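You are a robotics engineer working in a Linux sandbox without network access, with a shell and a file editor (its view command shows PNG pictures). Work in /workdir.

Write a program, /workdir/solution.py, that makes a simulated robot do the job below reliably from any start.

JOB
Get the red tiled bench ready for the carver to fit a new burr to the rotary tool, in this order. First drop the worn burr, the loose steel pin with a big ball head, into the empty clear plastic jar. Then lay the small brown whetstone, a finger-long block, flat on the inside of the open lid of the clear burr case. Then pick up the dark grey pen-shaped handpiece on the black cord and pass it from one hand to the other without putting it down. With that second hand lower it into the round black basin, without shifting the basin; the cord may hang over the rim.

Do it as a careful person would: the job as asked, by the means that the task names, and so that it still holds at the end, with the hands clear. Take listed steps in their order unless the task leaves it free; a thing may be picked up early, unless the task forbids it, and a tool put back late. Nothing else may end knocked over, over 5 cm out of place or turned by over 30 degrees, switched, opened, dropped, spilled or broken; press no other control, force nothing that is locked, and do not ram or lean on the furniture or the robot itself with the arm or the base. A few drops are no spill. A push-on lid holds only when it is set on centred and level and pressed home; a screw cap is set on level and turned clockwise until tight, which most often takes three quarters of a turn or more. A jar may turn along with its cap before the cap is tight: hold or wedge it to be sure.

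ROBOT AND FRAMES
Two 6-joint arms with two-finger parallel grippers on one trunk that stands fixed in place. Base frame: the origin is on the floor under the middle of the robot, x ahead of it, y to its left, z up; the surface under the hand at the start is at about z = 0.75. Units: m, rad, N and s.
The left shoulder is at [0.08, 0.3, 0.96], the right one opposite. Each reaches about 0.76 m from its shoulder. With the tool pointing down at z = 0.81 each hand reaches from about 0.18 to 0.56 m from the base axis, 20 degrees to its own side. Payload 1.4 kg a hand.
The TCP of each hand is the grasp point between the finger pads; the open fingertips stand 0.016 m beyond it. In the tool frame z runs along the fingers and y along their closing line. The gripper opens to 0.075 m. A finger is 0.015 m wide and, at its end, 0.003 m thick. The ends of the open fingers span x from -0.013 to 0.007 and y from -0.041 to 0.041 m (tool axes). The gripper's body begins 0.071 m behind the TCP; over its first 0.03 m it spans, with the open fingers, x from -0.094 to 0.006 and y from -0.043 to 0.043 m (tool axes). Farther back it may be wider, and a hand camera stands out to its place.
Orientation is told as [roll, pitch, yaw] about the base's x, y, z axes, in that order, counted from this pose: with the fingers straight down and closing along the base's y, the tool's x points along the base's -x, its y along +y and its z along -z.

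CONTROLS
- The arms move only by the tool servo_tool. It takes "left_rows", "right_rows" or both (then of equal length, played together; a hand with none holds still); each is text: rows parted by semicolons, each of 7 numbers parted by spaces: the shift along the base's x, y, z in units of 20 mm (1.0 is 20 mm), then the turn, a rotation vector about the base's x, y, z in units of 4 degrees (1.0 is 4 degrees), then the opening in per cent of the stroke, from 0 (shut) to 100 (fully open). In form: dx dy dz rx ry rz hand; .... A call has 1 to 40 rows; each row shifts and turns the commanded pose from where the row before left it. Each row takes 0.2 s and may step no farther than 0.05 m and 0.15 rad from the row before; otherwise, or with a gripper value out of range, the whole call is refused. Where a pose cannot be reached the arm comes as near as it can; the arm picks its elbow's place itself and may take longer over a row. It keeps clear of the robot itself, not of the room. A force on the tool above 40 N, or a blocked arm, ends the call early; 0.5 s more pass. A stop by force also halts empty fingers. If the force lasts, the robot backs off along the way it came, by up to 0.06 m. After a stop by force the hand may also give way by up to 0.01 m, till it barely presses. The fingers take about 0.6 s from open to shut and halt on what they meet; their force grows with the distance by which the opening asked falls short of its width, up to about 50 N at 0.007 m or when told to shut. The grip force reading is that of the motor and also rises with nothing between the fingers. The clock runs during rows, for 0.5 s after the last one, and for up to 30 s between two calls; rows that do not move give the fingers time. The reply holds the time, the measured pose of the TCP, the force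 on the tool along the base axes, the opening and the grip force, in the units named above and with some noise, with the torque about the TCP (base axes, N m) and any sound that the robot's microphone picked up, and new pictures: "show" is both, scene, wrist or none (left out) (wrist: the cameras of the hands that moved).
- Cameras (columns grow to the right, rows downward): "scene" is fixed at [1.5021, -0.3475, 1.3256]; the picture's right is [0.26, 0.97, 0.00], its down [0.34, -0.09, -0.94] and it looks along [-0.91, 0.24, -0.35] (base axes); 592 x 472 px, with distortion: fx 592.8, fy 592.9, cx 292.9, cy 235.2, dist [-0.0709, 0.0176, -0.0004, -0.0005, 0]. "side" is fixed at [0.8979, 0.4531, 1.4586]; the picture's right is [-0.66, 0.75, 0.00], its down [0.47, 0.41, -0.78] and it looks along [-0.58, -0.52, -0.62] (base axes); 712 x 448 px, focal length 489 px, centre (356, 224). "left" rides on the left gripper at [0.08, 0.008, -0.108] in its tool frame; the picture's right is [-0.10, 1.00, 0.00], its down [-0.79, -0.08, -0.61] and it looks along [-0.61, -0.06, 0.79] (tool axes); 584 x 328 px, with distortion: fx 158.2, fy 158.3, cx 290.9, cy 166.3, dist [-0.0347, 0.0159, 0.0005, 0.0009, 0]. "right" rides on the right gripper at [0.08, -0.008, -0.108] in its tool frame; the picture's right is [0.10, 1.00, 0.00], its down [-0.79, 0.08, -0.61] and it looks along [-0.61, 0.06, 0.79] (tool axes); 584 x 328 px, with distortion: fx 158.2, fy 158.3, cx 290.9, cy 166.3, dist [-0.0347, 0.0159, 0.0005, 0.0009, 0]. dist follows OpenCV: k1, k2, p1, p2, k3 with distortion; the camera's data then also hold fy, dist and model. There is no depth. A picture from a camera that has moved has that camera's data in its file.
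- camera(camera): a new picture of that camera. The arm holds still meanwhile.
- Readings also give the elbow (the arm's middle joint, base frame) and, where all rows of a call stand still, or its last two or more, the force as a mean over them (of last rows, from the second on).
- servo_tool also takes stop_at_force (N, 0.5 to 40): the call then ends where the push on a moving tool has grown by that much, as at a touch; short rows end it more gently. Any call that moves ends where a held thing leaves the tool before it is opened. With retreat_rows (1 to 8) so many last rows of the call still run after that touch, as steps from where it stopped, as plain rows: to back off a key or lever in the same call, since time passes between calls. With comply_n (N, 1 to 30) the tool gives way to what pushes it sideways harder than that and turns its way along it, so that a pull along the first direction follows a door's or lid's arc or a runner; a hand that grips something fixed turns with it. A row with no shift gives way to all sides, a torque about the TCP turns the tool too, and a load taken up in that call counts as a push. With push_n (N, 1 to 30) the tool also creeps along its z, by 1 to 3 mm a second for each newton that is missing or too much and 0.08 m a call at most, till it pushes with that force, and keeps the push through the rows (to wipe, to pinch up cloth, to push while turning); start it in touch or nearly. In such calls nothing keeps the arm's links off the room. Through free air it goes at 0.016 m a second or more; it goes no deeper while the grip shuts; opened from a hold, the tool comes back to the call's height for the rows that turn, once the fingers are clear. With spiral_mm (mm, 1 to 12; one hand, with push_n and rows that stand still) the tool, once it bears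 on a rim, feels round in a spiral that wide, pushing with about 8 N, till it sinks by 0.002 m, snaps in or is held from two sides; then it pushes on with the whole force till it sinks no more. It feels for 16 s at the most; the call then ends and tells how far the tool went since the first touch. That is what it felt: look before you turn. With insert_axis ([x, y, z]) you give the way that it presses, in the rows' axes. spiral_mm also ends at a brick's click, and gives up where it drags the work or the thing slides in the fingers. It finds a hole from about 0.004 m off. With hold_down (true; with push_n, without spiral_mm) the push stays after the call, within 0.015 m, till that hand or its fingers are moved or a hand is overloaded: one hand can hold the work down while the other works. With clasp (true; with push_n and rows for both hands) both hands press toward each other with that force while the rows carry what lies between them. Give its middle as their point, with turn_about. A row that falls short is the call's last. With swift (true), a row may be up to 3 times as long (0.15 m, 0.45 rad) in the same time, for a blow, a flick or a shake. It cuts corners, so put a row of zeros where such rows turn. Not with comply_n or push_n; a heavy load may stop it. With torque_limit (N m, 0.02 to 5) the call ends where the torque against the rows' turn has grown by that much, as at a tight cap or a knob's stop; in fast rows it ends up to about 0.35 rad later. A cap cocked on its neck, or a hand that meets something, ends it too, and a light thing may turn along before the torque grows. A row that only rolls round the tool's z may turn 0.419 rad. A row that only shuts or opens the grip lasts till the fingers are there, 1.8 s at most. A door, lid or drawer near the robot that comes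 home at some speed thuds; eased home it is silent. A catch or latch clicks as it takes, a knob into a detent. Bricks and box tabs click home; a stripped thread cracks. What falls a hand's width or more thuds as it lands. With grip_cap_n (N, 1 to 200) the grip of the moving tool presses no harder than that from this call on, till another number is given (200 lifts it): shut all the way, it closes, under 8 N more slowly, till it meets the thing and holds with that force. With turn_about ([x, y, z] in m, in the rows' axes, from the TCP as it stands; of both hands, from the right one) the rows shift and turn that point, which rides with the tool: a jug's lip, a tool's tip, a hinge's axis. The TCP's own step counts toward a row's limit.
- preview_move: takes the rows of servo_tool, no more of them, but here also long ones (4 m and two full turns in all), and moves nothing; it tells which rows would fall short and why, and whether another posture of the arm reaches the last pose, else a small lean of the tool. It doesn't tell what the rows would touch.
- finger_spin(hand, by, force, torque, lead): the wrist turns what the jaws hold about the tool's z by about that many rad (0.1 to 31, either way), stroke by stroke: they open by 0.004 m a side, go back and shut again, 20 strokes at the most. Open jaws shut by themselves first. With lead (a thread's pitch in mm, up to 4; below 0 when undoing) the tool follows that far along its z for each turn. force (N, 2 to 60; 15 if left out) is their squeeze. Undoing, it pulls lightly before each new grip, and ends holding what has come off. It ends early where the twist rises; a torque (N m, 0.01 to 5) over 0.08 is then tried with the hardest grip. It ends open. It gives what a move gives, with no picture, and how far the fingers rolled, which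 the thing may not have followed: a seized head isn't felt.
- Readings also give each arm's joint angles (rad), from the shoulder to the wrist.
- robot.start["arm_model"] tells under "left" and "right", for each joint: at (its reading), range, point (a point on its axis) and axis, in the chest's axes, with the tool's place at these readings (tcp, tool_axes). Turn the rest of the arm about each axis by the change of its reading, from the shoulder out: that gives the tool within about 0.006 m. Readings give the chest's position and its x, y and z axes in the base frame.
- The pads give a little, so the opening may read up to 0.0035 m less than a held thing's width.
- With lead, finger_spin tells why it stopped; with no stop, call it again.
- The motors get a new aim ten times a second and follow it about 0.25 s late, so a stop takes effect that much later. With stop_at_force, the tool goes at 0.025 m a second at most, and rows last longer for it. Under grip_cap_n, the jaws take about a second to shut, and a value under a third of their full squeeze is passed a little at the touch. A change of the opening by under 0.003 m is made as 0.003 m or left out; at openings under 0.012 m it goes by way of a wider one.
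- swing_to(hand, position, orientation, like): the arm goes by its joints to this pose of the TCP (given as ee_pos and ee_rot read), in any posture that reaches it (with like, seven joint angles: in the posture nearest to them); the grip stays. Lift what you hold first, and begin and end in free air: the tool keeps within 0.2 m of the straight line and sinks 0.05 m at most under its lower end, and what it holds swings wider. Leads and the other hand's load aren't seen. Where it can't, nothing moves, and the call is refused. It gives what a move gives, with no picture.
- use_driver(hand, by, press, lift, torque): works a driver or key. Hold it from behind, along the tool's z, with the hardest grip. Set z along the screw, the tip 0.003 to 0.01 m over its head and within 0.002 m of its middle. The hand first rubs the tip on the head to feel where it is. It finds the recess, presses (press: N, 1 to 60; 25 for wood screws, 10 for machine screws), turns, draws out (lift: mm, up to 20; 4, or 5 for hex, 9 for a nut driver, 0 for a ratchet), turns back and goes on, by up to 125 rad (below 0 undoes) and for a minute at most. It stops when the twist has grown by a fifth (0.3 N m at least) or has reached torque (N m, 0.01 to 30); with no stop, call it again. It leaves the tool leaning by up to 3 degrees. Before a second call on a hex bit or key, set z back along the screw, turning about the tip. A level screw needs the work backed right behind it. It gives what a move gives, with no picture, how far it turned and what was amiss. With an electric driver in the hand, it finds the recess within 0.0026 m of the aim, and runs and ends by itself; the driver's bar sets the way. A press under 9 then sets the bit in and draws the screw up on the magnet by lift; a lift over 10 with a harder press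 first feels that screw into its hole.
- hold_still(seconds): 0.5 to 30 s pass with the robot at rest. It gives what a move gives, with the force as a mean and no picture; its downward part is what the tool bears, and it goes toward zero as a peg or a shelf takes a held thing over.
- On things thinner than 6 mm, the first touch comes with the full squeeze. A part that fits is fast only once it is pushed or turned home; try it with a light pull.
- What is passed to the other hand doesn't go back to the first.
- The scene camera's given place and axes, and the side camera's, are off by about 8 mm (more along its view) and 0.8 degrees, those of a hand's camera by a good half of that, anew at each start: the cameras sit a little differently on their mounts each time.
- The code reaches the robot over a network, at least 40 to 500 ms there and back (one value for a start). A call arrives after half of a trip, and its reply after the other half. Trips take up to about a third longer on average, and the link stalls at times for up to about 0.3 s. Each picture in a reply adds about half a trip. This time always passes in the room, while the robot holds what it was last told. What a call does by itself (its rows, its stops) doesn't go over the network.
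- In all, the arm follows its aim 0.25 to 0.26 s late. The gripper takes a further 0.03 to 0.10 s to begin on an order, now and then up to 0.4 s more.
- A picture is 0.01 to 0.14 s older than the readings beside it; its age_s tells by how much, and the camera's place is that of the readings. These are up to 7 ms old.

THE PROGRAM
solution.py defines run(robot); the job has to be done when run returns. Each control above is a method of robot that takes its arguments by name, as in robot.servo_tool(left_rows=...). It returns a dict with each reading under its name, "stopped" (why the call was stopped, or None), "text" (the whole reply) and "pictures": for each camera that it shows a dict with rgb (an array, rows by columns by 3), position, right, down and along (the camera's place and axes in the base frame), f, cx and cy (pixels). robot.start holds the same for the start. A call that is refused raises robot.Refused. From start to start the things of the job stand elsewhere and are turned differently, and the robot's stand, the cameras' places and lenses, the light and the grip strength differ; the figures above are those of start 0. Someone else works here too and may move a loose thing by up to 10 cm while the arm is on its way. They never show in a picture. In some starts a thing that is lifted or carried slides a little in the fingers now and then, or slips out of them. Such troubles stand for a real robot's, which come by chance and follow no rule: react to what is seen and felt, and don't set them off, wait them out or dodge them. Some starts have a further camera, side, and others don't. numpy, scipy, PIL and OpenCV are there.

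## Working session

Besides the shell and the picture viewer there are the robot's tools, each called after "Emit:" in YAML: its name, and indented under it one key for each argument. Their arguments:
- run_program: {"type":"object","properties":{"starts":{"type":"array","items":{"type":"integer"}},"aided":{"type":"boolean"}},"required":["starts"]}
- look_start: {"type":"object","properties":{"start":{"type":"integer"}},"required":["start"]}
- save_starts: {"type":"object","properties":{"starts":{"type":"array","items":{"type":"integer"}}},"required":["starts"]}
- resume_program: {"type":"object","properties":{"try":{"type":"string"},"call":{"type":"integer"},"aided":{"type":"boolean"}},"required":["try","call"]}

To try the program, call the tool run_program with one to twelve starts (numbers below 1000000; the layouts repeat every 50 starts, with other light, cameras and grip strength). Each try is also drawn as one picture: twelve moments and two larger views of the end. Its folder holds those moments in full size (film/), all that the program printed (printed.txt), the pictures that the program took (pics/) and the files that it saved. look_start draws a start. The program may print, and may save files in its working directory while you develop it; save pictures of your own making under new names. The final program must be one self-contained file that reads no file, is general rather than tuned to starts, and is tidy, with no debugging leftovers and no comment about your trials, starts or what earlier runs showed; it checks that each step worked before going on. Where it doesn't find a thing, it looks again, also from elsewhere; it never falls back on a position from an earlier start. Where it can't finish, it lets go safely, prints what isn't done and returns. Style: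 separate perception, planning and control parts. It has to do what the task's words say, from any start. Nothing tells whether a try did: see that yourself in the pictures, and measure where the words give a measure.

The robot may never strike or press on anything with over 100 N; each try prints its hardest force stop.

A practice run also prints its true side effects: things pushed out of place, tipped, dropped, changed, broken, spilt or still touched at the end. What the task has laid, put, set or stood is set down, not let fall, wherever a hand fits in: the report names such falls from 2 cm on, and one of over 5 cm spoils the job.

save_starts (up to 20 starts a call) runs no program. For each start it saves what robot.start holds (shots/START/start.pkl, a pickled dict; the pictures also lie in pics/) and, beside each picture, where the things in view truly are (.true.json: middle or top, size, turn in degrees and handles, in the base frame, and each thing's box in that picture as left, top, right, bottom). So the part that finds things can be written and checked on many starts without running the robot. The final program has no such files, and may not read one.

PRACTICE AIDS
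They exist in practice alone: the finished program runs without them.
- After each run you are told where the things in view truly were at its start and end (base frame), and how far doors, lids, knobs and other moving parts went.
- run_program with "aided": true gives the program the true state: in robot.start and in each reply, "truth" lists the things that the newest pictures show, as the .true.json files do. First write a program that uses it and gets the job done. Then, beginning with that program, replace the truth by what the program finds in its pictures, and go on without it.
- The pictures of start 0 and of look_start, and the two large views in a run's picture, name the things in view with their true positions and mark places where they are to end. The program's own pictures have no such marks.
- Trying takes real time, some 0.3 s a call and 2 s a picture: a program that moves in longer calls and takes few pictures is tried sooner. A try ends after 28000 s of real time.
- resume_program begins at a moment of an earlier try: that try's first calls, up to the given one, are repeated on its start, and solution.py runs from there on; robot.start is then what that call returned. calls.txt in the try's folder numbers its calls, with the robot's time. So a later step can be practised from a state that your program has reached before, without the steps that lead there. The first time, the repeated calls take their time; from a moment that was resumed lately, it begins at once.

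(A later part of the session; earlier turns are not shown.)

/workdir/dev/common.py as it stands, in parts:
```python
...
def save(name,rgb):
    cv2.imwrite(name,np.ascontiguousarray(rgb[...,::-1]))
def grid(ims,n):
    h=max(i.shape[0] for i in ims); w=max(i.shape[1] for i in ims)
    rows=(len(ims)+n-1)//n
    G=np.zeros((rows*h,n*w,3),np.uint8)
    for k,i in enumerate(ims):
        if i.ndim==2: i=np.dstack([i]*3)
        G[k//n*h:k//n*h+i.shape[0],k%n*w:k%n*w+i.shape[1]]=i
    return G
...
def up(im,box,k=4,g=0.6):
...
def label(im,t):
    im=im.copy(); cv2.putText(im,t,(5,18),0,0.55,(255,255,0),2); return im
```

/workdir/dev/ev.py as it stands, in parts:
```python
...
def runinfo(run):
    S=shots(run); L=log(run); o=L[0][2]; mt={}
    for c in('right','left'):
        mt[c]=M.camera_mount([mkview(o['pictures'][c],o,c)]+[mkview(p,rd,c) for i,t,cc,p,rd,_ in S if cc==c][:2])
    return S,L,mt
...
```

```bash
cd /workdir && cat src/c_plan.py src/d_ctrl.py
```

```text
# ----------------------------------------------------------------------------------------------
# Planning
# ----------------------------------------------------------------------------------------------

class Reach:
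    """Tells from the arm's model how far a pose lies inside the arm's limits."""

    def __init__(self, model, chest):
        point, axis = np.array(model["point"]), np.array(model["axis"])
        self.base = np.array(chest) + [point[0, 0], point[0, 1], point[1, 2]]
        self.offset = np.linalg.norm((point[1] - point[0])[:2])
        upper, fore = point[3] - point[1], point[4] - point[3]
        self.upper, self.fore = np.linalg.norm(upper), np.linalg.norm(fore)
        self.elbow_zero = model["at"][3] - math.acos(upper @ fore / self.upper / self.fore)
        wrist = point[6] + axis[6] * ((point[5] - point[6]) @ axis[6])
        self.link = np.linalg.norm(np.cross(wrist - point[4], axis[4]))
        self.wrist = (wrist - model["tcp"]) @ np.array(model["tool_axes"]).T
        self.limits = np.array(model["range"])

    def slack(self, pose):
        """Positive where the pose is reached with some room to spare, in about radians."""
        offset = pose.to_base(self.wrist) - self.base
        out = heading(math.atan2(offset[1], offset[0]))
        fingers = pose.axes[:, 2]
        pitch = math.atan2(fingers @ out, fingers[2]) % (2 * math.pi)
        radial = offset @ out - self.offset - self.link * math.sin(pitch)
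        rise = offset[2] - self.link * math.cos(pitch)
        span = math.hypot(radial, rise)
        stretch = 5 * (self.upper + self.fore - 0.012 - span)
        if stretch < 0:
            return stretch
        cosine = (self.upper ** 2 + span ** 2 - self.fore ** 2) / (2 * self.upper * span)
        shoulder = math.atan2(radial, rise) - math.acos(np.clip(cosine, -1, 1))
        forearm = math.atan2(radial - self.upper * math.sin(shoulder), rise - self.upper * math.cos(shoulder))
        ahead = math.sin(pitch) * UP - math.cos(pitch) * out
        angles = [shoulder, forearm - shoulder + self.elbow_zero, pitch - forearm - self.elbow_zero,
                  math.acos(np.clip(fingers[1] * out[0] - fingers[0] * out[1], -1, 1)),
                  math.acos(np.clip(-pose.axes[:, 0] @ ahead, -1, 1))]
        low, high = self.limits[[1, 3, 4, 5, 6]].T
        return min(stretch, np.min(angles - low) - 0.08, np.min(high - angles) - 0.08)

    def eased(self, pose):
        """The pose, with the fingers leant outward as little as is needed to reach it."""
        offset = pose.position - self.base
        sideways = heading(math.atan2(offset[1], offset[0]) - math.pi / 2)
        leant = [Pose(pose.position, turn(lean * sideways) @ pose.axes) for lean in np.radians(range(0, 61, 2))]
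        return next((each for each in leant if self.slack(each) >= 0), None) or max(leant, key=self.slack)


def hand_points(opening):
    """Points on the hull of the fingers, the gripper's body and the camera, in the tool frame."""
    body = box_corners(np.linspace(-0.094, 0.006, 7), np.linspace(-0.046, 0.046, 7), (-0.071, -0.1))
    bracket = box_corners(np.linspace(0, 0.07, 5), (-0.012, 0.012), (-0.112,))
    camera = [(x, y, z) for x, z in ((0.07, -0.12), (0.087, -0.103), (0.104, -0.12)) for y in (-0.022, 0, 0.022)]
    return np.vstack([body, bracket, camera, *finger_points(opening)])


def beyond_box(*excess):
    """Signed distance from a solid, given how far points lie beyond each of its perpendicular bounds."""
    excess = np.stack(excess)
    return np.linalg.norm(np.maximum(excess, 0), axis=0) + np.minimum(excess.max(axis=0), 0)


def distance_to(name, thing, points):
    """Signed distances of points from a thing on the bench."""
    x, y, z = thing.on().to_local(points).T
    if name in OBLONG_BULK:
        back, front, half_width, height = OBLONG_BULK[name]
        return beyond_box(np.maximum(back - x, x - front), np.abs(y) - half_width, z - height)
    radius, height = ROUND_BULK[name]
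    if name == "basin":
        inside = np.interp(z, [0, height], [BASIN_FLOOR_RADIUS, BASIN_MOUTH_RADIUS])
        half_wall = (radius - BASIN_MOUTH_RADIUS) / 2
        return beyond_box(np.abs(np.hypot(x, y) - inside - half_wall) - half_wall, z - height)
    return beyond_box(np.hypot(x, y) - radius, z - height)


def clearance(pose, points, obstacles):
    placed = pose.to_base(points)
    return min([distance_to(name, thing, placed).min() for name, thing in obstacles.items()] + [1.0])


def pose_cost(pose, reach, points, obstacles):
    """What speaks against working at a pose: infinite out of reach, and growing as the hand nears things."""
    if min(reach.slack(pose), reach.slack(pose.shifted(0.03 * UP)) + 0.03) < 0:
        return math.inf
    room = clearance(pose, points, obstacles)
    return 40 * max(0.0, 0.03 - room) + 400 * max(0.0, 0.008 - room) if room > -0.01 else math.inf


def choose(options, reach, opening, obstacles, what):
    """The best of some (pose, cost) options."""
    points = hand_points(opening)
    best, least = None, math.inf
    for pose, cost in sorted(options, key=lambda option: option[1]):
        if cost >= least:
            break
        cost += pose_cost(pose, reach, points, obstacles)
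        if cost < least:
            best, least = pose, cost
    if best is None:
        raise Setback(f"there is no clear pose within reach to {what}")
    return best


@dataclass
class Grip:
    """How a thing is taken from the bench."""
    name: str
    opening: float
    widths: tuple
    station: float = 0.0
    pitches: tuple = tuple(range(0, 41, 4))
    preferred_pitch: float = 0.0
    look_from: tuple = (0.0, 0.0, 0.03)
    yaws: tuple = (0.0, math.pi)


BURR_GRIP = Grip("burr", 0.028, (0.0005, 0.008), station=-0.002)
STONE_GRIP = Grip("stone", 0.058, (0.022, 0.033), pitches=tuple(range(8, 33, 4)), preferred_pitch=12,
                  look_from=(0.0, 0.0, 0.04))
REAR_GRIP = Grip("handpiece", 0.062, (0.02, 0.034), station=0.047, look_from=(-0.055, 0.0, 0.05), yaws=(0.0,))
FRONT_GRIP = Grip("handpiece", 0.056, (0.015, 0.03), station=-0.038, look_from=(0.0, 0.0, 0.05), yaws=(0.0,))


def plan_grasp(grip, thing, reach, obstacles):
    """The tool's pose with its fingertips on the bench on either side of the thing."""
    spot = thing.on().to_base(grip.station * AHEAD)
    options = []
    for yaw in (wrapped(thing.yaw + flip) for flip in grip.yaws):
        for pitch in grip.pitches:
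            for roll in range(-24, 25, 4):
                axes = attitude(yaw, *np.radians([pitch, roll]))
                cost = math.radians(abs(pitch - grip.preferred_pitch) + 4 * abs(roll)) + 0.15 * abs(yaw)
                options.append((Pose(spot, axes).backed_off(TIP), cost))
    return choose(options, reach, grip.opening, obstacles, f"take the {grip.name}")


def carried_along(pose, before, after):
    """A pose that keeps its place by a thing which is now seen a little elsewhere, perhaps end for end."""
    after = Thing(after.xy, before.yaw + wrapped(after.yaw - before.yaw, math.pi), rise=after.rise)
    return after.on() @ before.on().inverse @ pose


def in_hand(grasp, thing, grip):
    """A thing's frame in the tool's after a grasp; one with like ends counts as pointing away from the camera."""
    frame = thing.on()
    if frame.axes[:, 0] @ grasp.axes[:, 0] > 0:
        frame = Pose(frame.position, frame.axes @ slant(math.pi))
    return grasp.inverse @ frame


def squared_up(handpiece, tool):
    """The handpiece's frame once the fingers have shut on it: midway between them, with its z up them."""
    spot = tool.to_local(handpiece.to_base((FRONT_GRIP.station, 0, PEN_RADIUS))) * (1, 0, 1)
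    axis = handpiece.axes[:, 0] @ tool.axes
    axes = DOWN @ slant(pitch=math.atan2(-axis[2], -axis[0]))
    return tool @ Pose(spot, axes).moved((-FRONT_GRIP.station, 0, -PEN_RADIUS))


def plan_carry_height(start, goal, points, obstacles):
    """The lowest height at which the hand and its load pass over what is on the way."""
    for height in np.arange(BENCH_Z + 0.05, SAFE_Z, 0.02):
        ends = [pose.raised_to(height) for pose in (start, goal)]
        if all(clearance(ends[0].towards(ends[1], share), points, obstacles) > 0.025 for share in np.linspace(0.1, 0.9, 12)):
            return height
    return SAFE_Z


def plan_burr_drop(held, jar, reach, obstacles):
    """The burr slants into the middle of the jar's mouth, its shank first."""
    middle = jar.on().to_base((JAR_HEIGHT - 0.01) * UP)
    options = [(Pose(middle, attitude(yaw, math.radians(pitch))).moved(-held.position), abs(pitch - 28) / 57 + abs(yaw))
               for pitch in range(16, 45, 4) for yaw in np.radians(range(-60, 61, 15))]
    return choose(options, reach, 0.02, obstacles, "drop the burr")


def plan_stone_laying(held, lid, side, reach, obstacles):
    """The whetstone lies along the lid; the hand may roll it a little to get there."""
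    middle = lid.on().to_base(LID_FLOOR * UP)
    options = [(Pose(middle, slant(lid.yaw - side * math.pi / 2, *np.radians([pitch, roll]))) @ held.inverse,
                (abs(roll) + 6 * pitch) / 30) for roll in range(-24, 25, 3) for pitch in (0, 4, 8)]
    return choose(options, reach, 0.042, obstacles, "lay the whetstone down")


HANDOVER_Z = BENCH_Z + 0.13
HANDOVER_ROLL = math.radians(55)


def plan_take(handpiece, side):
    """The second hand's grasp on the front of a handpiece in the air; that hand comes from its own side."""
    axis = handpiece.axes[:, 0]
    axes = attitude(0.0, math.radians(3), -side * HANDOVER_ROLL)
    askew = math.asin(axis @ axes[:, 1])
    spot = handpiece.to_base((FRONT_GRIP.station, 0, PEN_RADIUS))
    return Pose(spot, axes @ turn(-askew * UP)).moved((0.003, 0, 0.002))


TAKE_STANDOFFS = (0.075, 0.035, 0.0)


def plan_offer(held, handpiece, side, giver, taker, obstacles):
    """The first hand's pose for the handover: in easy reach of both arms, and over bare bench."""
    axes = slant(roll=side * HANDOVER_ROLL)
    hand, shaft = hand_points(STROKE), bulk_points("handpiece")
    best, most = None, -math.inf
    for x in np.arange(0.38, 0.54, 0.02):
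        for y in np.arange(-0.25, 0.251, 0.02):
            frame = Pose(np.array([x, y, HANDOVER_Z]), axes).moved(-PEN_RADIUS * UP)
            offer, take = frame @ held.inverse, plan_take(frame, side)
            slack = min(giver.slack(offer.shifted(0.02 * UP)), *[taker.slack(take.backed_off(way)) for way in TAKE_STANDOFFS])
            room = min(clearance(offer, hand, obstacles), clearance(take, hand, obstacles), 0.035)
            bare = min(clearance(Thing(np.array([x, y])).on().shifted(0.05 * UP), shaft, obstacles), 0.05)
            merit = min(slack, 0.25) + 10 * room + 4 * bare - np.linalg.norm([x, y] - handpiece.xy)
            if slack > 0 and room > 0.01 and merit > most:
                best, most = offer, merit
    if best is None:
        raise Setback("there is no room to pass the handpiece")
    return best


def plan_lowering(held, basin, reach, obstacles):
    """The handpiece stands nose down on the basin's floor, so that its stiff cord leads over the rim."""
    nose = basin.on().to_base((0.012 - BASIN_FLOOR_RADIUS, 0, BASIN_FLOOR + 0.004))
    options = [(Pose(nose, slant(0.0, math.radians(23), math.radians(roll))).moved((PEN_LENGTH / 2, 0, -PEN_RADIUS))
                @ held.inverse, abs(roll) / 20) for roll in range(-30, 31, 3)]
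    return choose(options, reach, 0.045, obstacles, "lower the handpiece")


def plan_vantage(name, thing, reach, shift=(0.0, 0.0, 0.0)):
    """A pose above everything on the bench, from which the camera sees a thing and the bench around it."""
    height = {"jar": 0.175, "basin": 0.19}.get(name, 0.15)
    return reach.eased(Pose(at_height(thing.xy, BENCH_Z + height) + shift, attitude()))


def plan_survey(side, reach, thorough=False):
    """Poses from which a hand's camera sees its half of the bench."""
    spots = [(0.34, 0.28, -8), (0.49, 0.2, 8)] + thorough * [(0.47, 0.38, 8), (0.4, 0.08, 0)]
    return [reach.eased(Pose(np.array([x, side * y, BENCH_Z + 0.2]), attitude(pitch=math.radians(pitch))))
            for x, y, pitch in spots]


def plan_rest(side):
    return Pose(np.array([0.33, side * 0.3, BENCH_Z + 0.2]), attitude())


# ----------------------------------------------------------------------------------------------
# Control
# ----------------------------------------------------------------------------------------------

class Link:
    """The robot, with its newest readings."""

    def __init__(self, robot):
        self.robot = robot
        self.reading = robot.start

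    def servo(self, **arguments):
        try:
            self.reading = self.robot.servo_tool(**arguments)
        except self.robot.Refused as refusal:
            raise Setback(f"a move was refused: {refusal}")
        return self.reading


class Arm:
    """One arm. It keeps count of the commanded pose (aim), which the soft joints follow with a lag."""

    ROW_TURN = 0.11

    def __init__(self, link, side):
        self.link, self.side = link, side
        self.name = "left" if side > 0 else "right"
        start = link.robot.start
        self.reach = Reach(start["arm_model"][self.name], start["chest position"])
        self.aim = self.pose
        self.asked_opening = self.opening
        self.mount = np.zeros(3)
        self.grip = None
        self.held = None

    @property
    def pose(self):
        reading = self.link.reading
        axes = Rotation.from_euler("xyz", reading[f"{self.name}_ee_rot"]).as_matrix() @ DOWN
        return Pose(np.array(reading[f"{self.name}_ee_pos"]), axes)

    @property
    def opening(self):
        return self.link.reading[f"{self.name}_opening"]

    @property
    def holding(self):
        """Whether the fingers still stand as far apart as the thing that they took is wide."""
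        return self.grip is not None and self.grip.widths[0] <= self.opening <= self.grip.widths[1]

    def view_of(self, reply):
        return View(reply["pictures"][self.name], self.pose, self.opening)

    def snapshot(self):
        return self.view_of(self.link.robot.camera(camera=self.name))

    def look(self):
        return self.snapshot().mounted(self.mount)

    def _row(self, shift=np.zeros(3), rotation=np.zeros(3)):
        numbers = [*(shift / 0.02), *(np.degrees(rotation) / 4), np.clip(100 * self.asked_opening / STROKE, 0, 100)]
        return " ".join(f"{number:.4f}" for number in numbers)

    def _play(self, rows):
        """Plays rows; returns why they were cut short, or None."""
        reply = self.link.servo(**{f"{self.name}_rows": ";".join(rows)})
        trouble = reply["stopped"] or next((line for line in reply["text"].splitlines() if "out of reach" in line), None)
        if trouble:
            self.aim = self.pose
        return trouble

    def follow(self, poses, step):
        """Leads the aim through the poses, by step (m) a row; returns why it was cut short, or None."""
        path = [self.aim]
        for goal in poses:
            start = path[-1]
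            (lean0, yaw0), (lean1, yaw1) = lean_and_yaw(start.axes), lean_and_yaw(goal.axes)
            angle = np.linalg.norm(lean1 - lean0) + abs(yaw1 - yaw0)
            count = math.ceil(max(np.linalg.norm(goal.position - start.position) / step, angle / self.ROW_TURN) - 1e-6)
            path += [start.towards(goal, (k + 1) / count) for k in range(count)]
        rows = [self._row(b.position - a.position, turn_vector(b.axes @ a.axes.T)) for a, b in zip(path, path[1:])]
        for first in range(0, len(rows), 39):
            trouble = self._play(rows[first:first + 39] + [self._row()])
            if trouble:
                return trouble
        self.aim = path[-1]
        return None

    def move(self, *poses, step=0.01):
        trouble = self.follow(poses, step)
        if trouble and "out of reach" not in trouble:
            raise Setback(f"the {self.name} arm stopped: {trouble}")

    def corrected(self, goal):
        """The aim that would bring the tool to the goal if its lag stayed as it is."""
        pose = self.pose
        return Pose(self.aim.position + goal.position - pose.position, goal.axes @ pose.axes.T @ self.aim.axes)

    def settle(self, goal, within=0.002, rounds=3):
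        """Goes to a goal nearby and corrects the lag until the readings show the tool there."""
        for _ in range(rounds):
            pose = self.pose
            if (np.linalg.norm(goal.position - pose.position) < within
                    and np.linalg.norm(turn_vector(goal.axes @ pose.axes.T)) < 0.025):
                break
            self.move(self.corrected(goal))

    def travel(self, goal, height=SAFE_Z, step=0.025):
        """Up, across at a height that clears what is on the bench, and down to the goal."""
        sag = max(0.0, self.aim.position[2] - self.pose.position[2]) if self.holding else 0.0
        start, goal = self.aim, goal.shifted(sag * UP)
        level = [pose.raised_to(height + sag) for pose in (start, goal)]
        across = [level[0].towards(level[1], share) for share in np.linspace(0, 1, 5)]
        self.move(*map(self.reach.eased, across), goal, step=step)

    def hop(self, goal, height):
        """Straight to a goal that is close by, else by way of the height."""
        pose = self.pose
        if (np.linalg.norm((goal.position - pose.position)[:2]) > 0.03
                or np.linalg.norm(turn_vector(goal.axes @ pose.axes.T)) > 0.5):
            self.travel(goal, height)
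        else:
            self.move(self.corrected(goal), step=0.015)

    def set_opening(self, opening):
        self.asked_opening = opening
        self._play([self._row()] * 5)

    def close_on(self, grip, held):
        """Shuts the fingers on a thing whose frame in the tool's is held."""
        self.set_opening(0.0)
        self.grip, self.held = grip, held
        self.check_hold()

    def check_hold(self):
        if not self.holding:
            raise Setback(f"the {self.grip.name} isn't in the {self.name} hand")

    def release(self, opening):
        self.grip = self.held = None
        self.set_opening(opening)

    def feel_down(self, goal, spare=0.02, load=0.0):
        """Lowers the tool through the goal, by spare at the most, till something bears it.

        load is the weight (N) of what the hand holds.
        """
        hover = goal.raised_to(min(goal.position[2] + 0.012, self.pose.position[2]))
        self.move(self.corrected(hover), step=0.008)
        stalled = 0
        while self.pose.position[2] > goal.position[2] - spare:
            before, aim = self.pose.position[2], self.aim
            if not stalled and before > goal.position[2] + 0.002:
                aim = aim.towards(self.corrected(Pose(at_height(goal.position, before), self.pose.axes)), 0.6)
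            if self.follow([aim.shifted(-0.003 * UP)], 0.002):
                return
            stalled = stalled + 1 if before - self.pose.position[2] < 0.0008 else 0
            borne = self.link.reading[f"{self.name}_wrist_force"][2] > 3.0 - load
            if stalled >= (2 if borne else 9):
                self.move(self.aim.shifted(0.003 * UP))
                return
        raise Setback(f"the {self.name} hand felt nothing where the surface should be")
```

```bash
cd /workdir && cat src/e_job.py dev/tail.py dev/ev.py dev/sub.py dev/common.py
```

```text
# ----------------------------------------------------------------------------------------------
# The job
# ----------------------------------------------------------------------------------------------

class Job:
    """The steps. Each may be called again after a setback, and then goes on from how things stand."""

    LOOKS = 6
    AGREEMENT = 0.008
    OTHER_VANTAGES = [(0.0, 0.0, 0.0), (-0.08, 0.0, 0.02), (0.0, -0.1, 0.02), (0.0, 0.1, 0.02), (0.08, 0.0, 0.02)]

    def __init__(self, robot):
        link = Link(robot)
        self.arms = {side: Arm(link, side) for side in (-1, 1)}
        self.start_views = {side: arm.view_of(robot.start) for side, arm in self.arms.items()}
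        self.scene = Scene()
        self.second_hand = None
        self.passed = False

    def arm_near(self, name):
        return self.arms[1 if self.scene.things[name].xy[1] > 0 else -1]

    def rest(self, arm):
        arm.travel(plan_rest(arm.side), height=BENCH_Z + 0.18)

    def approach(self, arm, goal):
        """Goes to a goal; the whetstone is carried no higher than it has to be."""
        height = SAFE_Z
        if arm.grip is STONE_GRIP:
            points = np.vstack([hand_points(arm.opening), arm.held.to_base(bulk_points("stone"))])
            height = plan_carry_height(arm.pose, goal, points, self.scene.others("stone"))
        arm.hop(goal, height)

    # Looking

    def survey_with(self, arm, thorough):
        views = []
        for pose in plan_survey(arm.side, arm.reach, thorough):
            arm.travel(pose)
            views.append(arm.snapshot())
        self.rest(arm)
        return views

    def survey(self):
        """Finds how the cameras sit on the hands, and where the things are."""
        views = []
        for thorough in (False, True):
            for side, arm in self.arms.items():
                arm.set_opening(STROKE)
                taken = self.survey_with(arm, thorough)
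                arm.mount = camera_mount([self.start_views[side]] + taken)
                views += [view.mounted(arm.mount) for view in taken]
            missing = [name for name in OUTLINES if not self.scene.search(name, views) and name != "bottle"]
            if not missing:
                return
        raise Setback("not found: " + ", ".join(missing))

    def spot(self, arm, name):
        """Looks for a thing from above where it was, then from around there, then all over the bench."""
        for shift in self.OTHER_VANTAGES:
            arm.travel(plan_vantage(name, self.scene.things[name], arm.reach, shift))
            if self.scene.track(name, arm.look()):
                return True
        return self.scene.search(name, [view.mounted(arm.mount) for view in self.survey_with(arm, True)])

    def find(self, arm, name):
        if not self.spot(arm, name):
            raise Setback(f"the {name} is nowhere to be seen")

    def confirm(self, arm, name, holder, in_place):
        """Looks from several sides for a thing in its holder, and failing that on the bench around it."""
        for shift in self.OTHER_VANTAGES[:4]:
            arm.travel(plan_vantage(holder, self.scene.things[holder], arm.reach, shift))
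            view = arm.look()
            if self.scene.track(holder, view) and in_place(view):
                return
        if self.spot(arm, name):
            raise Setback(f"the {name} has missed the {holder}")
        print(f"The {name} can't be made out at the {holder}, but it isn't on the bench either.")

    def home_in(self, arm, name, plan, vantage, look):
        """Plans a pose for a thing and looks from just above it, until two looks in a row agree."""
        thing = self.scene.things[name]
        goal = plan(thing)
        for _ in range(self.LOOKS):
            self.approach(arm, arm.reach.eased(vantage(goal)))
            before, thing = thing, self.scene.track(name, look())
            if thing is None:
                raise Setback(f"the {name} is out of sight")
            swung = abs(wrapped(thing.yaw - before.yaw, math.pi))
            goal = plan(thing) if thing.apart(before) > 0.02 or swung > 0.2 else carried_along(goal, before, thing)
            if thing.apart(before) < self.AGREEMENT and swung < 0.2:
                return goal
        raise Setback(f"the {name} doesn't keep still")

    def check_unmoved(self, name, view, leeway):
        """A last look, when the hand hides much of the thing: it mustn't clearly be elsewhere."""
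        before = self.scene.things[name]
        thing = self.scene.track(name, view)
        if thing and thing.apart(before) > leeway:
            raise Setback(f"the {name} has moved")

    def look_past_load(self, arm):
        """A view with the held thing blanked out, after noting how far it has slid in the fingers."""
        arm.check_hold()
        view = arm.look()
        arm.held = slid_in_hand(view, arm.grip.name, arm.held)
        return view.without((view.pose @ arm.held).to_base(bulk_points(arm.grip.name)))

    # Picking

    def pick(self, arm, grip):
        name = grip.name
        self.find(arm, name)
        grasp = self.home_in(arm, name, lambda thing: plan_grasp(grip, thing, arm.reach, self.scene.others(name, "burr")),
                             lambda goal: goal.shifted(slant(self.scene.things[name].yaw) @ grip.look_from), arm.look)
        thing = self.scene.things[name]
        arm.set_opening(grip.opening)
        arm.settle(grasp.shifted(grip.look_from[2] * UP))
        arm.feel_down(grasp)
        self.check_unmoved(name, arm.look(), 0.02 if name != "handpiece" else 0.05)
        arm.close_on(grip, in_hand(grasp, thing, grip))
        arm.move(arm.reach.eased(arm.aim.shifted(0.045 * UP)), step=0.008)
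        self.look_past_load(arm)

    def recover(self):
        """After a setback: an empty hand opens and withdraws, and what it lost is looked for below it."""
        if all(arm.holding for arm in self.arms.values()):
            self.leave_handpiece_to(self.second_hand)
        for arm in sorted(self.arms.values(), key=lambda arm: arm.holding):
            if arm.holding:
                arm.move(arm.reach.eased(arm.aim.shifted(0.035 * UP)))
                continue
            if arm.grip:
                self.scene.things[arm.grip.name].xy = (arm.pose @ arm.held).position[:2]
                arm.release(arm.grip.opening)
            arm.move(arm.reach.eased(arm.aim.backed_off(0.04)))
            arm.set_opening(STROKE)
            self.rest(arm)

    def let_go(self):
        """Sets down what is still held where it was taken from, and withdraws the hands."""
        for arm in self.arms.values():
            if arm.holding:
                grip = arm.grip
                spot = plan_grasp(grip, self.scene.things[grip.name], arm.reach, {})
                arm.travel(spot.shifted(0.04 * UP))
                arm.feel_down(spot, spare=0.03)
                arm.release(grip.opening)
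        self.recover()

    # The steps

    def burr_into_jar(self):
        arm = self.arm_near("jar")
        if not arm.holding:
            self.pick(arm, BURR_GRIP)
        self.find(arm, "jar")
        drop = self.home_in(arm, "jar", lambda jar: plan_burr_drop(arm.held, jar, arm.reach, self.scene.others("jar")),
                            lambda goal: goal.shifted((0.015, 0, 0.05)), lambda: self.look_past_load(arm))
        arm.settle(drop.shifted(0.035 * UP))
        arm.settle(drop, within=0.005, rounds=2)
        self.check_unmoved("jar", self.look_past_load(arm), 0.015)
        arm.release(0.018)
        arm.move(arm.aim.shifted(0.04 * UP))
        seen = self.scene.burr_in_jar(arm.look())
        arm.set_opening(STROKE)
        self.scene.things["burr"].xy = self.scene.things["jar"].xy
        if not seen and self.spot(arm, "burr"):
            raise Setback("the burr has missed the jar")
        del self.scene.things["burr"]
        self.rest(arm)

    def stone_onto_lid(self):
        arm = self.arm_near("lid")
        if not arm.holding:
            self.find(arm, "lid")
            self.pick(arm, STONE_GRIP)
        lay = self.home_in(arm, "lid", lambda lid: plan_stone_laying(arm.held, lid, arm.side, arm.reach, self.scene.others("stone")),
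                           lambda goal: goal.shifted(0.045 * UP), lambda: self.look_past_load(arm))
        arm.settle(lay.shifted(0.03 * UP))
        arm.feel_down(lay)
        self.check_unmoved("lid", self.look_past_load(arm), 0.02)
        self.scene.things["stone"] = Thing(self.scene.things["lid"].xy, self.scene.things["lid"].yaw + math.pi / 2)
        arm.release(0.042)
        arm.move(arm.reach.eased(arm.aim.shifted(0.05 * UP)))
        arm.set_opening(STROKE)
        self.confirm(arm, "stone", "lid", self.scene.stone_on_lid)
        self.rest(arm)

    def reach_for(self, giver, taker):
        """Brings the second hand's open fingers round the handpiece, sighting it anew at each stage."""
        handpiece = giver.pose @ giver.held
        taker.travel(plan_take(handpiece, taker.side).backed_off(TAKE_STANDOFFS[0]), height=BENCH_Z + 0.2)
        span = 0.045
        for standoff in TAKE_STANDOFFS + (0.0,) * 3:
            taker.settle(plan_take(handpiece, taker.side).backed_off(standoff), within=0.003 + 0.1 * standoff)
            giver.check_hold()
            seen = sight_handpiece(taker.look(), handpiece, span)
            if seen is None:
                if span > 0.02 and standoff < TAKE_STANDOFFS[0]:
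                    break
                continue
            handpiece, span = seen, 0.018
            offset = taker.pose.to_local(plan_take(handpiece, taker.side).position)
            if (np.abs(offset) < (0.005, 0.004, 0.006)).all():
                return handpiece
        raise Setback("the second hand can't make out the handpiece")

    def pass_handpiece(self, giver, taker):
        things = self.scene.things
        offer = plan_offer(giver.held, things["handpiece"], taker.side, giver.reach, taker.reach,
                           self.scene.others("handpiece"))
        giver.move(giver.reach.eased(giver.corrected(giver.pose.raised_to(BENCH_Z + 0.1))))
        giver.move(giver.corrected(offer), step=0.012)
        giver.settle(offer, within=0.004)
        giver.check_hold()
        handpiece = self.reach_for(giver, taker)
        taker.close_on(FRONT_GRIP, taker.pose.inverse @ squared_up(handpiece, taker.pose))
        giver.move(giver.aim.towards(giver.pose, 0.6))
        taker.move(taker.aim.shifted(0.012 * UP))
        taker.check_hold()
        self.leave_handpiece_to(taker)
        taker.check_hold()

    def leave_handpiece_to(self, taker):
        giver = self.arms[-taker.side]
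        giver.release(STROKE)
        self.passed = True
        giver.move(giver.aim.backed_off(0.07))
        self.rest(giver)

    def handpiece_into_basin(self):
        things = self.scene.things
        if self.second_hand is None:
            self.second_hand = self.arms[1 if things["basin"].xy[1] > things["handpiece"].xy[1] else -1]
        taker = self.second_hand
        giver = self.arms[-taker.side]
        if not self.passed:
            if not giver.holding:
                self.pick(giver, REAR_GRIP)
            self.pass_handpiece(giver, taker)
        elif not taker.holding:
            self.pick(taker, FRONT_GRIP)
        lowered = self.home_in(taker, "basin", lambda basin: plan_lowering(taker.held, basin, taker.reach, {"basin": basin}),
                               lambda goal: goal.shifted((0.02, 0, 0.125)), lambda: self.look_past_load(taker))
        taker.settle(lowered.shifted(0.1 * UP), within=0.004, rounds=2)
        taker.move(taker.corrected(lowered.shifted(0.055 * UP)), step=0.008)
        taker.settle(lowered.shifted(0.045 * UP), within=0.003, rounds=2)
        taker.move(taker.corrected(lowered.shifted(0.025 * UP)), step=0.008)
        taker.feel_down(lowered, load=2.0)
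        taker.check_hold()
        taker.release(0.045)
        taker.move(taker.aim.backed_off(0.09))
        taker.set_opening(STROKE)
        taker.travel(plan_vantage("basin", things["basin"], taker.reach, (-0.03, 0, 0)))
        self.scene.track("basin", taker.look())
        self.rest(taker)


def attempt(what, action):
    """Whether an action went through without a setback."""
    try:
        action()
    except Setback as setback:
        print(f"Setback in {what}: {setback}.")
        return False
    return True


def run(robot):
    job = Job(robot)
    steps = [("finding the things", job.survey),
             ("dropping the burr into the jar", job.burr_into_jar),
             ("laying the whetstone on the lid", job.stone_onto_lid),
             ("passing the handpiece and lowering it into the basin", job.handpiece_into_basin)]
    for index, (what, step) in enumerate(steps):
        for _ in range(6):
            if attempt(what, step):
                break
            attempt("withdrawing", job.recover)
        else:
            attempt("letting go", job.let_go)
            print("Not done: " + "; ".join(what for what, _ in steps[index:]) + ".")
            return
    print("Done.")


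# ---- development only ----
import pickle, traceback, sys
NOTES = open('notes.txt', 'w')
def note(*a): NOTES.write(' '.join(map(str, a)) + '\n'); NOTES.flush()
TN = {'burr':'round burr','jar':'plastic jar','stone':'small whetstone','lid':'burr case lid','handpiece':'rotary handpiece','basin':'black rubber basin','bottle':'glue bottle'}
class Rec:
    def __init__(s, robot):
        s.r = robot; s.log = [('start', {}, robot.start)]; s.Refused = robot.Refused; s.start = robot.start; s.last = robot.start
    def __getattr__(s, n):
        f = getattr(s.r, n)
        def g(**k):
            out = f(**k)
            fr = sys._getframe(1); names = []
            while fr: names.append(fr.f_code.co_name); fr = fr.f_back
            names = [x for x in names if hasattr(Job, x) or x in ('feel_down', 'close_on', 'release')]
            k = dict(k, tag='/'.join(reversed(names)))
            if n == 'camera': k['reading'] = {a: b for a, b in s.last.items() if a not in ('pictures', 'text', 'truth', 'arm_model')}
            else: s.last = out
            s.log.append((n, k, out))
            if out.get('stopped'): note(len(s.log) - 1, 'STOP', k['tag'], out['stopped'])
            for line in out['text'].splitlines():
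                if 'out of reach' in line or 'sound' in line or 'heard' in line: note(len(s.log) - 1, k['tag'], line[:150])
            return out
        return g
    def truth(s, name):
        for n, k, o in reversed(s.log):
            for t in o.get('truth', []):
                if t['name'] == TN[name] and (name != 'lid' or 'top' in t):
                    yaw = math.radians(t.get('yaw') if t.get('yaw') is not None else -90) + (name != 'stone') * math.pi / 2
                    return np.array(t.get('centre', t.get('top'))), yaw
_run = run
def run(robot):
    r = Rec(robot)
    def err(name, th):
        t = r.truth(name)
        if th is None: return 'NONE'
        txt = f'{th.xy.round(3)} {math.degrees(th.yaw):.0f} s={th.score:.2f} rise={th.rise*1000:.0f}'
        if t is None: return txt
        per = OUTLINES[name].period
        return txt + f' err={((th.xy - t[0][:2]) * 1000).round()} {math.degrees(wrapped(th.yaw - t[1], per)) if per else 0:.0f}'
    tr, se, sl, sh, bj, cm = Scene.track, Scene.search, slid_in_hand, sight_handpiece, Scene.burr_in_jar, camera_mount
    def track(s, name, *a):
        th = tr(s, name, *a); note(len(r.log) - 1, 'track', name, r.log[-1][1]['tag'].split('/', 1)[-1], err(name, th)); return th
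    def search(s, name, *a):
        ok = se(s, name, *a); note(len(r.log) - 1, 'search', name, err(name, s.things[name] if ok else None)); return ok
    def slid(v, name, held):
        h = sl(v, name, held); name == 'handpiece' and note(len(r.log) - 1, 'op', v.opening); name != 'handpiece' and note(len(r.log) - 1, 'slid', name, (h.position * 1000).round(), 'by', round(float(held.to_local(h.position)[0] * 1000), 1) if h is not held else 'unseen', 'op', v.opening); return h
    def sight(v, guess, span):
        p = sh(v, guess, span); t = r.truth('handpiece'); S = (-0.038, 0, PEN_RADIUS)
        note(len(r.log) - 1, 'sight', None if p is None else f'at {(v.pose.to_local(p.to_base(S)) * 1000).round()} moved {((p.to_base(S) - guess.to_base(S)) @ v.pose.axes * 1000).round()} axis {np.degrees(p.axes[:, 0] @ v.pose.axes).round()[1:]}'); return p
    def inj(s, v):
        note(len(r.log) - 1, 'in jar', round(locate(v, BURR_IN_JAR, s.things['jar'], 0.018).score, 2)); return bj(s, v)
    sol = Scene.stone_on_lid
    def onlid(s, v):
        ok = sol(s, v); note(len(r.log) - 1, 'on lid', ok); return ok
    Scene.stone_on_lid = onlid
    def mount(v):
        m = cm(v); note('mount', (m * 1000).round(1)); return m
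    Scene.track, Scene.search, Scene.burr_in_jar = track, search, inj
    globals().update(slid_in_hand=slid, sight_handpiece=sight, camera_mount=mount)
    def prnt(*a): note(len(r.log) - 1, '!!', *a); __builtins__['print'](*a) if isinstance(__builtins__, dict) else __builtins__.print(*a)
    globals()['print'] = prnt
    try: _run(r)
    except Exception: traceback.print_exc(); note(traceback.format_exc())
    finally:
        note('time', r.last['time_s'], 'calls', len(r.log))
        pickle.dump(r.log, open('log.pkl', 'wb'))
import sys,time,math,functools,types; sys.path.insert(0,'/workdir/dev')
from common import *
M=types.ModuleType('M'); sys.modules['M']=M
exec(''.join(open(f'/workdir/src/{n}.py').read() for n in('a_head','b_perc')),M.__dict__)
NAMES={'burr':'round burr','jar':'plastic jar','stone':'small whetstone','lid':'burr case lid','handpiece':'rotary handpiece','basin':'black rubber basin','bottle':'glue bottle'}
def mkview(p,rd,c): return M.View(p,M.Pose(*tool(rd,c)),rd[c+'_opening'])
def tru(L,i,name):
    for rng in (range(i,-1,-1),range(i,len(L))):
        for j in rng:
            for t in L[j][2].get('truth',[]):
                if t['name']==NAMES[name] and (name!='lid' or 'top' in t):
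                    yaw=math.radians(t.get('yaw') if t.get('yaw') is not None else -90)
                    if name!='stone': yaw+=math.pi/2
                    return np.array(t.get('centre',t.get('top'))),yaw
def draw(view,outline,th,col=(0,255,0),im=None,plane=None):
    im=view.picture['rgb'].copy() if im is None else im
    F=th.on(plane or M.BENCH)
    for e in outline.edges:
        for z in e.levels:
            P=(e.inner+e.outer)/2
            for u,v in view.pixels(F.to_base(np.c_[P,np.full(len(P),z)])):
                if abs(u)<2000 and abs(v)<2000: cv2.circle(im,(int(round(u)),int(round(v))),0,col,-1)
    return im
@functools.lru_cache(4)
def runinfo(run):
    S=shots(run); L=log(run); o=L[0][2]; mt={}
    for c in('right','left'):
        mt[c]=M.camera_mount([mkview(o['pictures'][c],o,c)]+[mkview(p,rd,c) for i,t,cc,p,rd,_ in S if cc==c][:2])
    return S,L,mt
def getview(run,tag,c,n=0):
    S,L,mt=runinfo(run)
    i,t,cc,p,rd,_=[x for x in S if (x[1]==tag or x[0]==tag) and (c is None or x[2]==c)][n]
    return mkview(p,rd,cc).mounted(mt[cc]),L,i
RUNS5=[f'005_start{s}' for s in (0,2,3,6,10,19,22,26)]
def allviews(runs):
    for run in runs:
        S,L,mt=runinfo(run)
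        for i,t,cc,p,rd,_ in S:
            if cc in('left','right'): yield run,i,t,mkview(p,rd,cc).mounted(mt[cc]),L
def sub(f,a,b):
    f={'H':'src/a_head.py','P':'src/b_perc.py','C':'src/c_plan.py','D':'src/d_ctrl.py','J':'src/e_job.py','T':'dev/tail.py'}.get(f,f)
    s=open(f).read(); assert s.count(a)==1,(f,a[:60],s.count(a)); open(f,'w').write(s.replace(a,b))
def between(f,a,z,b):
    f={'H':'src/a_head.py','P':'src/b_perc.py','C':'src/c_plan.py','D':'src/d_ctrl.py','J':'src/e_job.py','T':'dev/tail.py'}.get(f,f)
    s=open(f).read(); assert s.count(a)==1,(f,a[:60],s.count(a)); i=s.index(a); j=len(s) if z is None else s.index(z,i+1)
    open(f,'w').write(s[:i]+b+s[j:])
import pickle, json, glob, os, numpy as np, cv2
def load(s):
    return pickle.load(open(f'/workdir/shots/{s}/start.pkl','rb'))
def truth(s):
    out={}
    for f in sorted(glob.glob(f'/workdir/shots/{s}/pics/*.true.json')):
        for t in json.load(open(f))['things']:
            k=t['name']+('_top' if 'top' in t else '')
            out.setdefault(k,t)
    return out
def starts():
    return sorted(int(x) for x in os.listdir('/workdir/shots'))
def save(name,rgb):
    cv2.imwrite(name,np.ascontiguousarray(rgb[...,::-1]))
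def grid(ims,n):
    h=max(i.shape[0] for i in ims); w=max(i.shape[1] for i in ims)
    rows=(len(ims)+n-1)//n
    G=np.zeros((rows*h,n*w,3),np.uint8)
    for k,i in enumerate(ims):
        if i.ndim==2: i=np.dstack([i]*3)
        G[k//n*h:k//n*h+i.shape[0],k%n*w:k%n*w+i.shape[1]]=i
    return G
from scipy.spatial.transform import Rotation as Rot
def camR(p): return np.column_stack([p['right'],p['down'],p['along']])
def proj(p,X,R=None,C=None):
    R=camR(p) if R is None else R; C=np.asarray(p['position']) if C is None else C
    Y=(np.asarray(X,float)-C)@R
    x=Y[...,0]/Y[...,2]; y=Y[...,1]/Y[...,2]
    k1,k2,p1,p2,k3=p.get('dist',[0]*5)
    r2=x*x+y*y; s=1+k1*r2+k2*r2*r2+k3*r2**3
    xd=x*s+2*p1*x*y+p2*(r2+2*x*x); yd=y*s+p1*(r2+2*y*y)+2*p2*x*y
    return np.stack([p['cx']+p['f']*xd,p['cy']+p.get('fy',p['f'])*yd],-1)
def ortho(p,x0,x1,y0,y1,res=0.001,z=0.75,R=None,C=None):
    xs=np.arange(x0,x1,res); ys=np.arange(y0,y1,res)
    X=np.stack(list(np.meshgrid(xs,ys,indexing='ij'))+[np.full((len(xs),len(ys)),z)],-1)
    uv=proj(p,X,R,C).astype(np.float32)
    R=camR(p) if R is None else R; C=np.asarray(p['position']) if C is None else C
    Y=(X-C)@R
    bad=(Y[...,2]<=0)|(np.hypot(Y[...,0],Y[...,1])>2.3*Y[...,2])
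    uv[bad]=-10
    return cv2.remap(p['rgb'],uv[...,0],uv[...,1],cv2.INTER_CUBIC)
def up(im,box,k=4,g=0.6):
    x0,y0,x1,y1=box
    im=cv2.resize(im[y0:y1,x0:x1],None,fx=k,fy=k,interpolation=cv2.INTER_CUBIC)
    im=(255*(im/255.)**g).astype(np.uint8)
    for x in range((x0+19)//20*20,x1,20):
        cv2.line(im,(int((x-x0+.5)*k),0),(int((x-x0+.5)*k),8),(255,255,0)); cv2.putText(im,str(x),(int((x-x0)*k)-12,20),0,0.4,(255,255,0))
    for y in range((y0+19)//20*20,y1,20):
        cv2.line(im,(0,int((y-y0+.5)*k)),(8,int((y-y0+.5)*k)),(255,255,0)); cv2.putText(im,str(y),(10,int((y-y0)*k)+5),0,0.4,(255,255,0))
    return im
def ray(p,uv):
    K=np.array([[p['f'],0,p['cx']],[0,p.get('fy',p['f']),p['cy']],[0,0,1]])
    n=cv2.undistortPointsIter(np.array(uv,float).reshape(-1,1,2),K,np.array(p.get('dist',[0.]*5),float),None,None,(3,50,1e-9)).reshape(-1,2)
    return np.c_[n,np.ones(len(n))]@camR(p).T
DOWN=np.diag([-1.,1.,-1.])
def tool(o,side):
    return np.array(o[side+'_ee_pos']),Rot.from_euler('xyz',o[side+'_ee_rot']).as_matrix()@DOWN

def log(run):
    if isinstance(run,str) and not run.startswith('/'): run=glob.glob(f'/workdir/runs/{run}')[0]
    return pickle.load(open(run+'/log.pkl','rb'))
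def shots(run):
    out=[]
    for i,(n,k,o) in enumerate(log(run)):
        if i==0: continue
        for c,p in o.get('pictures',{}).items(): out.append((i,k.get('tag',''),c,p,k.get('reading',o),o))
    return out
def label(im,t):
    im=im.copy(); cv2.putText(im,t,(5,18),0,0.55,(255,255,0),2); return im
```

```bash
cd /workdir && ls runs && cat runs/009_start4/notes.txt | head -30 && cat > /tmp/a.py <<'E'
import sys; sys.path.insert(0,'dev')
from ev import *
S,L,mt=runinfo('009_start4')
ims=[]
for i,t,c,p,rd,_ in S[:4]:
    ims.append(label(up(p['rgb'],(0,0,584,328),1,0.7),f'{i} {c} {t}'))
save('/tmp/a.png',cv2.resize(grid(ims,2),None,fx=1.4,fy=1.4))
E
python /tmp/a.py
```

```text
003_start1
004_start1
004_start19
005_start0
005_start10
005_start19
005_start2
005_start22
005_start26
005_start3
005_start6
006_start50
006_start56
007_start50
007_start56
008_start50
008_start56
009_start1
009_start4
009_start5
009_start7
009_start8
009_start9
mount [ 6.5 -4.6 -2.9]
mount [-1.7  1.6  0.9]
12 search basin [0.518 0.071] 0 s=0.90 rise=-6 err=[-2.  1.] 0
12 search lid [0.499 0.287] 1 s=0.92 rise=0 err=[-14.   7.] 1
12 search handpiece [ 0.548 -0.156] 2 s=0.89 rise=0 err=[8. 4.] 2
12 search jar [ 0.503 -0.294] 0 s=0.86 rise=3 err=[3. 6.] 0
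12 search bottle [0.425 0.493] 0 s=0.86 rise=0 err=[-25.  -7.] 0
12 search stone [ 0.664 -0.388] -79 s=0.84 rise=0 err=[ 353. -710.] 61
12 search burr [ 0.417 -0.117] 5 s=0.98 rise=0 err=[11.  3.] 5
14 track burr pick/find/spot [ 0.409 -0.112] 4 s=0.98 rise=0 err=[3. 8.] 4
16 track burr pick/home_in [ 0.407 -0.111] 3 s=0.99 rise=0 err=[1. 9.] 3
29 track burr pick [ 0.406 -0.112] 5 s=0.99 rise=0 err=[0. 8.] 5
32 slid burr [ 5. -0. 16.] by -7.4 op 0.0015
34 track jar find/spot [ 0.503 -0.302] 0 s=0.86 rise=1 err=[ 3. -2.] 0
36 slid burr [ 5. -0. 16.] by 0.3 op 0.0015
36 track jar home_in/look_past_load [ 0.502 -0.302] 0 s=0.67 rise=2 err=[ 2. -2.] 0
41 slid burr [ 3. -0. 16.] by 2.2 op 0.0015
41 track jar look_past_load NONE
44 in jar 1.0
48 track lid find/spot [0.505 0.28 ] 1 s=0.96 rise=0 err=[-8. -0.] 1
49 stone_onto_lid/pick/find/spot left hand out of reach, approached as far as the arm can: row 24 (row 24: the arm is stretched; short by 0.017 m and 0.017 rad)
50 track stone pick/find/spot NONE
51 stone_onto_lid/pick/find/spot left hand out of reach, approached as far as the arm can: row 1 (row 1: the arm is stretched; short by 0.021 m and 0.017 rad)
52 track stone pick/find/spot NONE
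53 stone_onto_lid/pick/find/spot left hand out of reach, approached as far as the arm can: row 1 (row 1: the arm is stretched; short by 0.022 m and 0.017 rad)
54 track stone pick/find/spot NONE
55 stone_onto_lid/pick/find/spot left hand out of reach, approached as far as the arm can: row 1 (row 1: the arm is stretched; short by 0.018 m and 0.035 rad)
56 track stone pick/find/spot NONE
57 stone_onto_lid/pick/find/spot left hand out of reach, approached as far as the arm can: row 1 (row 1: the arm is stretched; short by 0.016 m and 0.017 rad)
58 track stone pick/find/spot NONE
```

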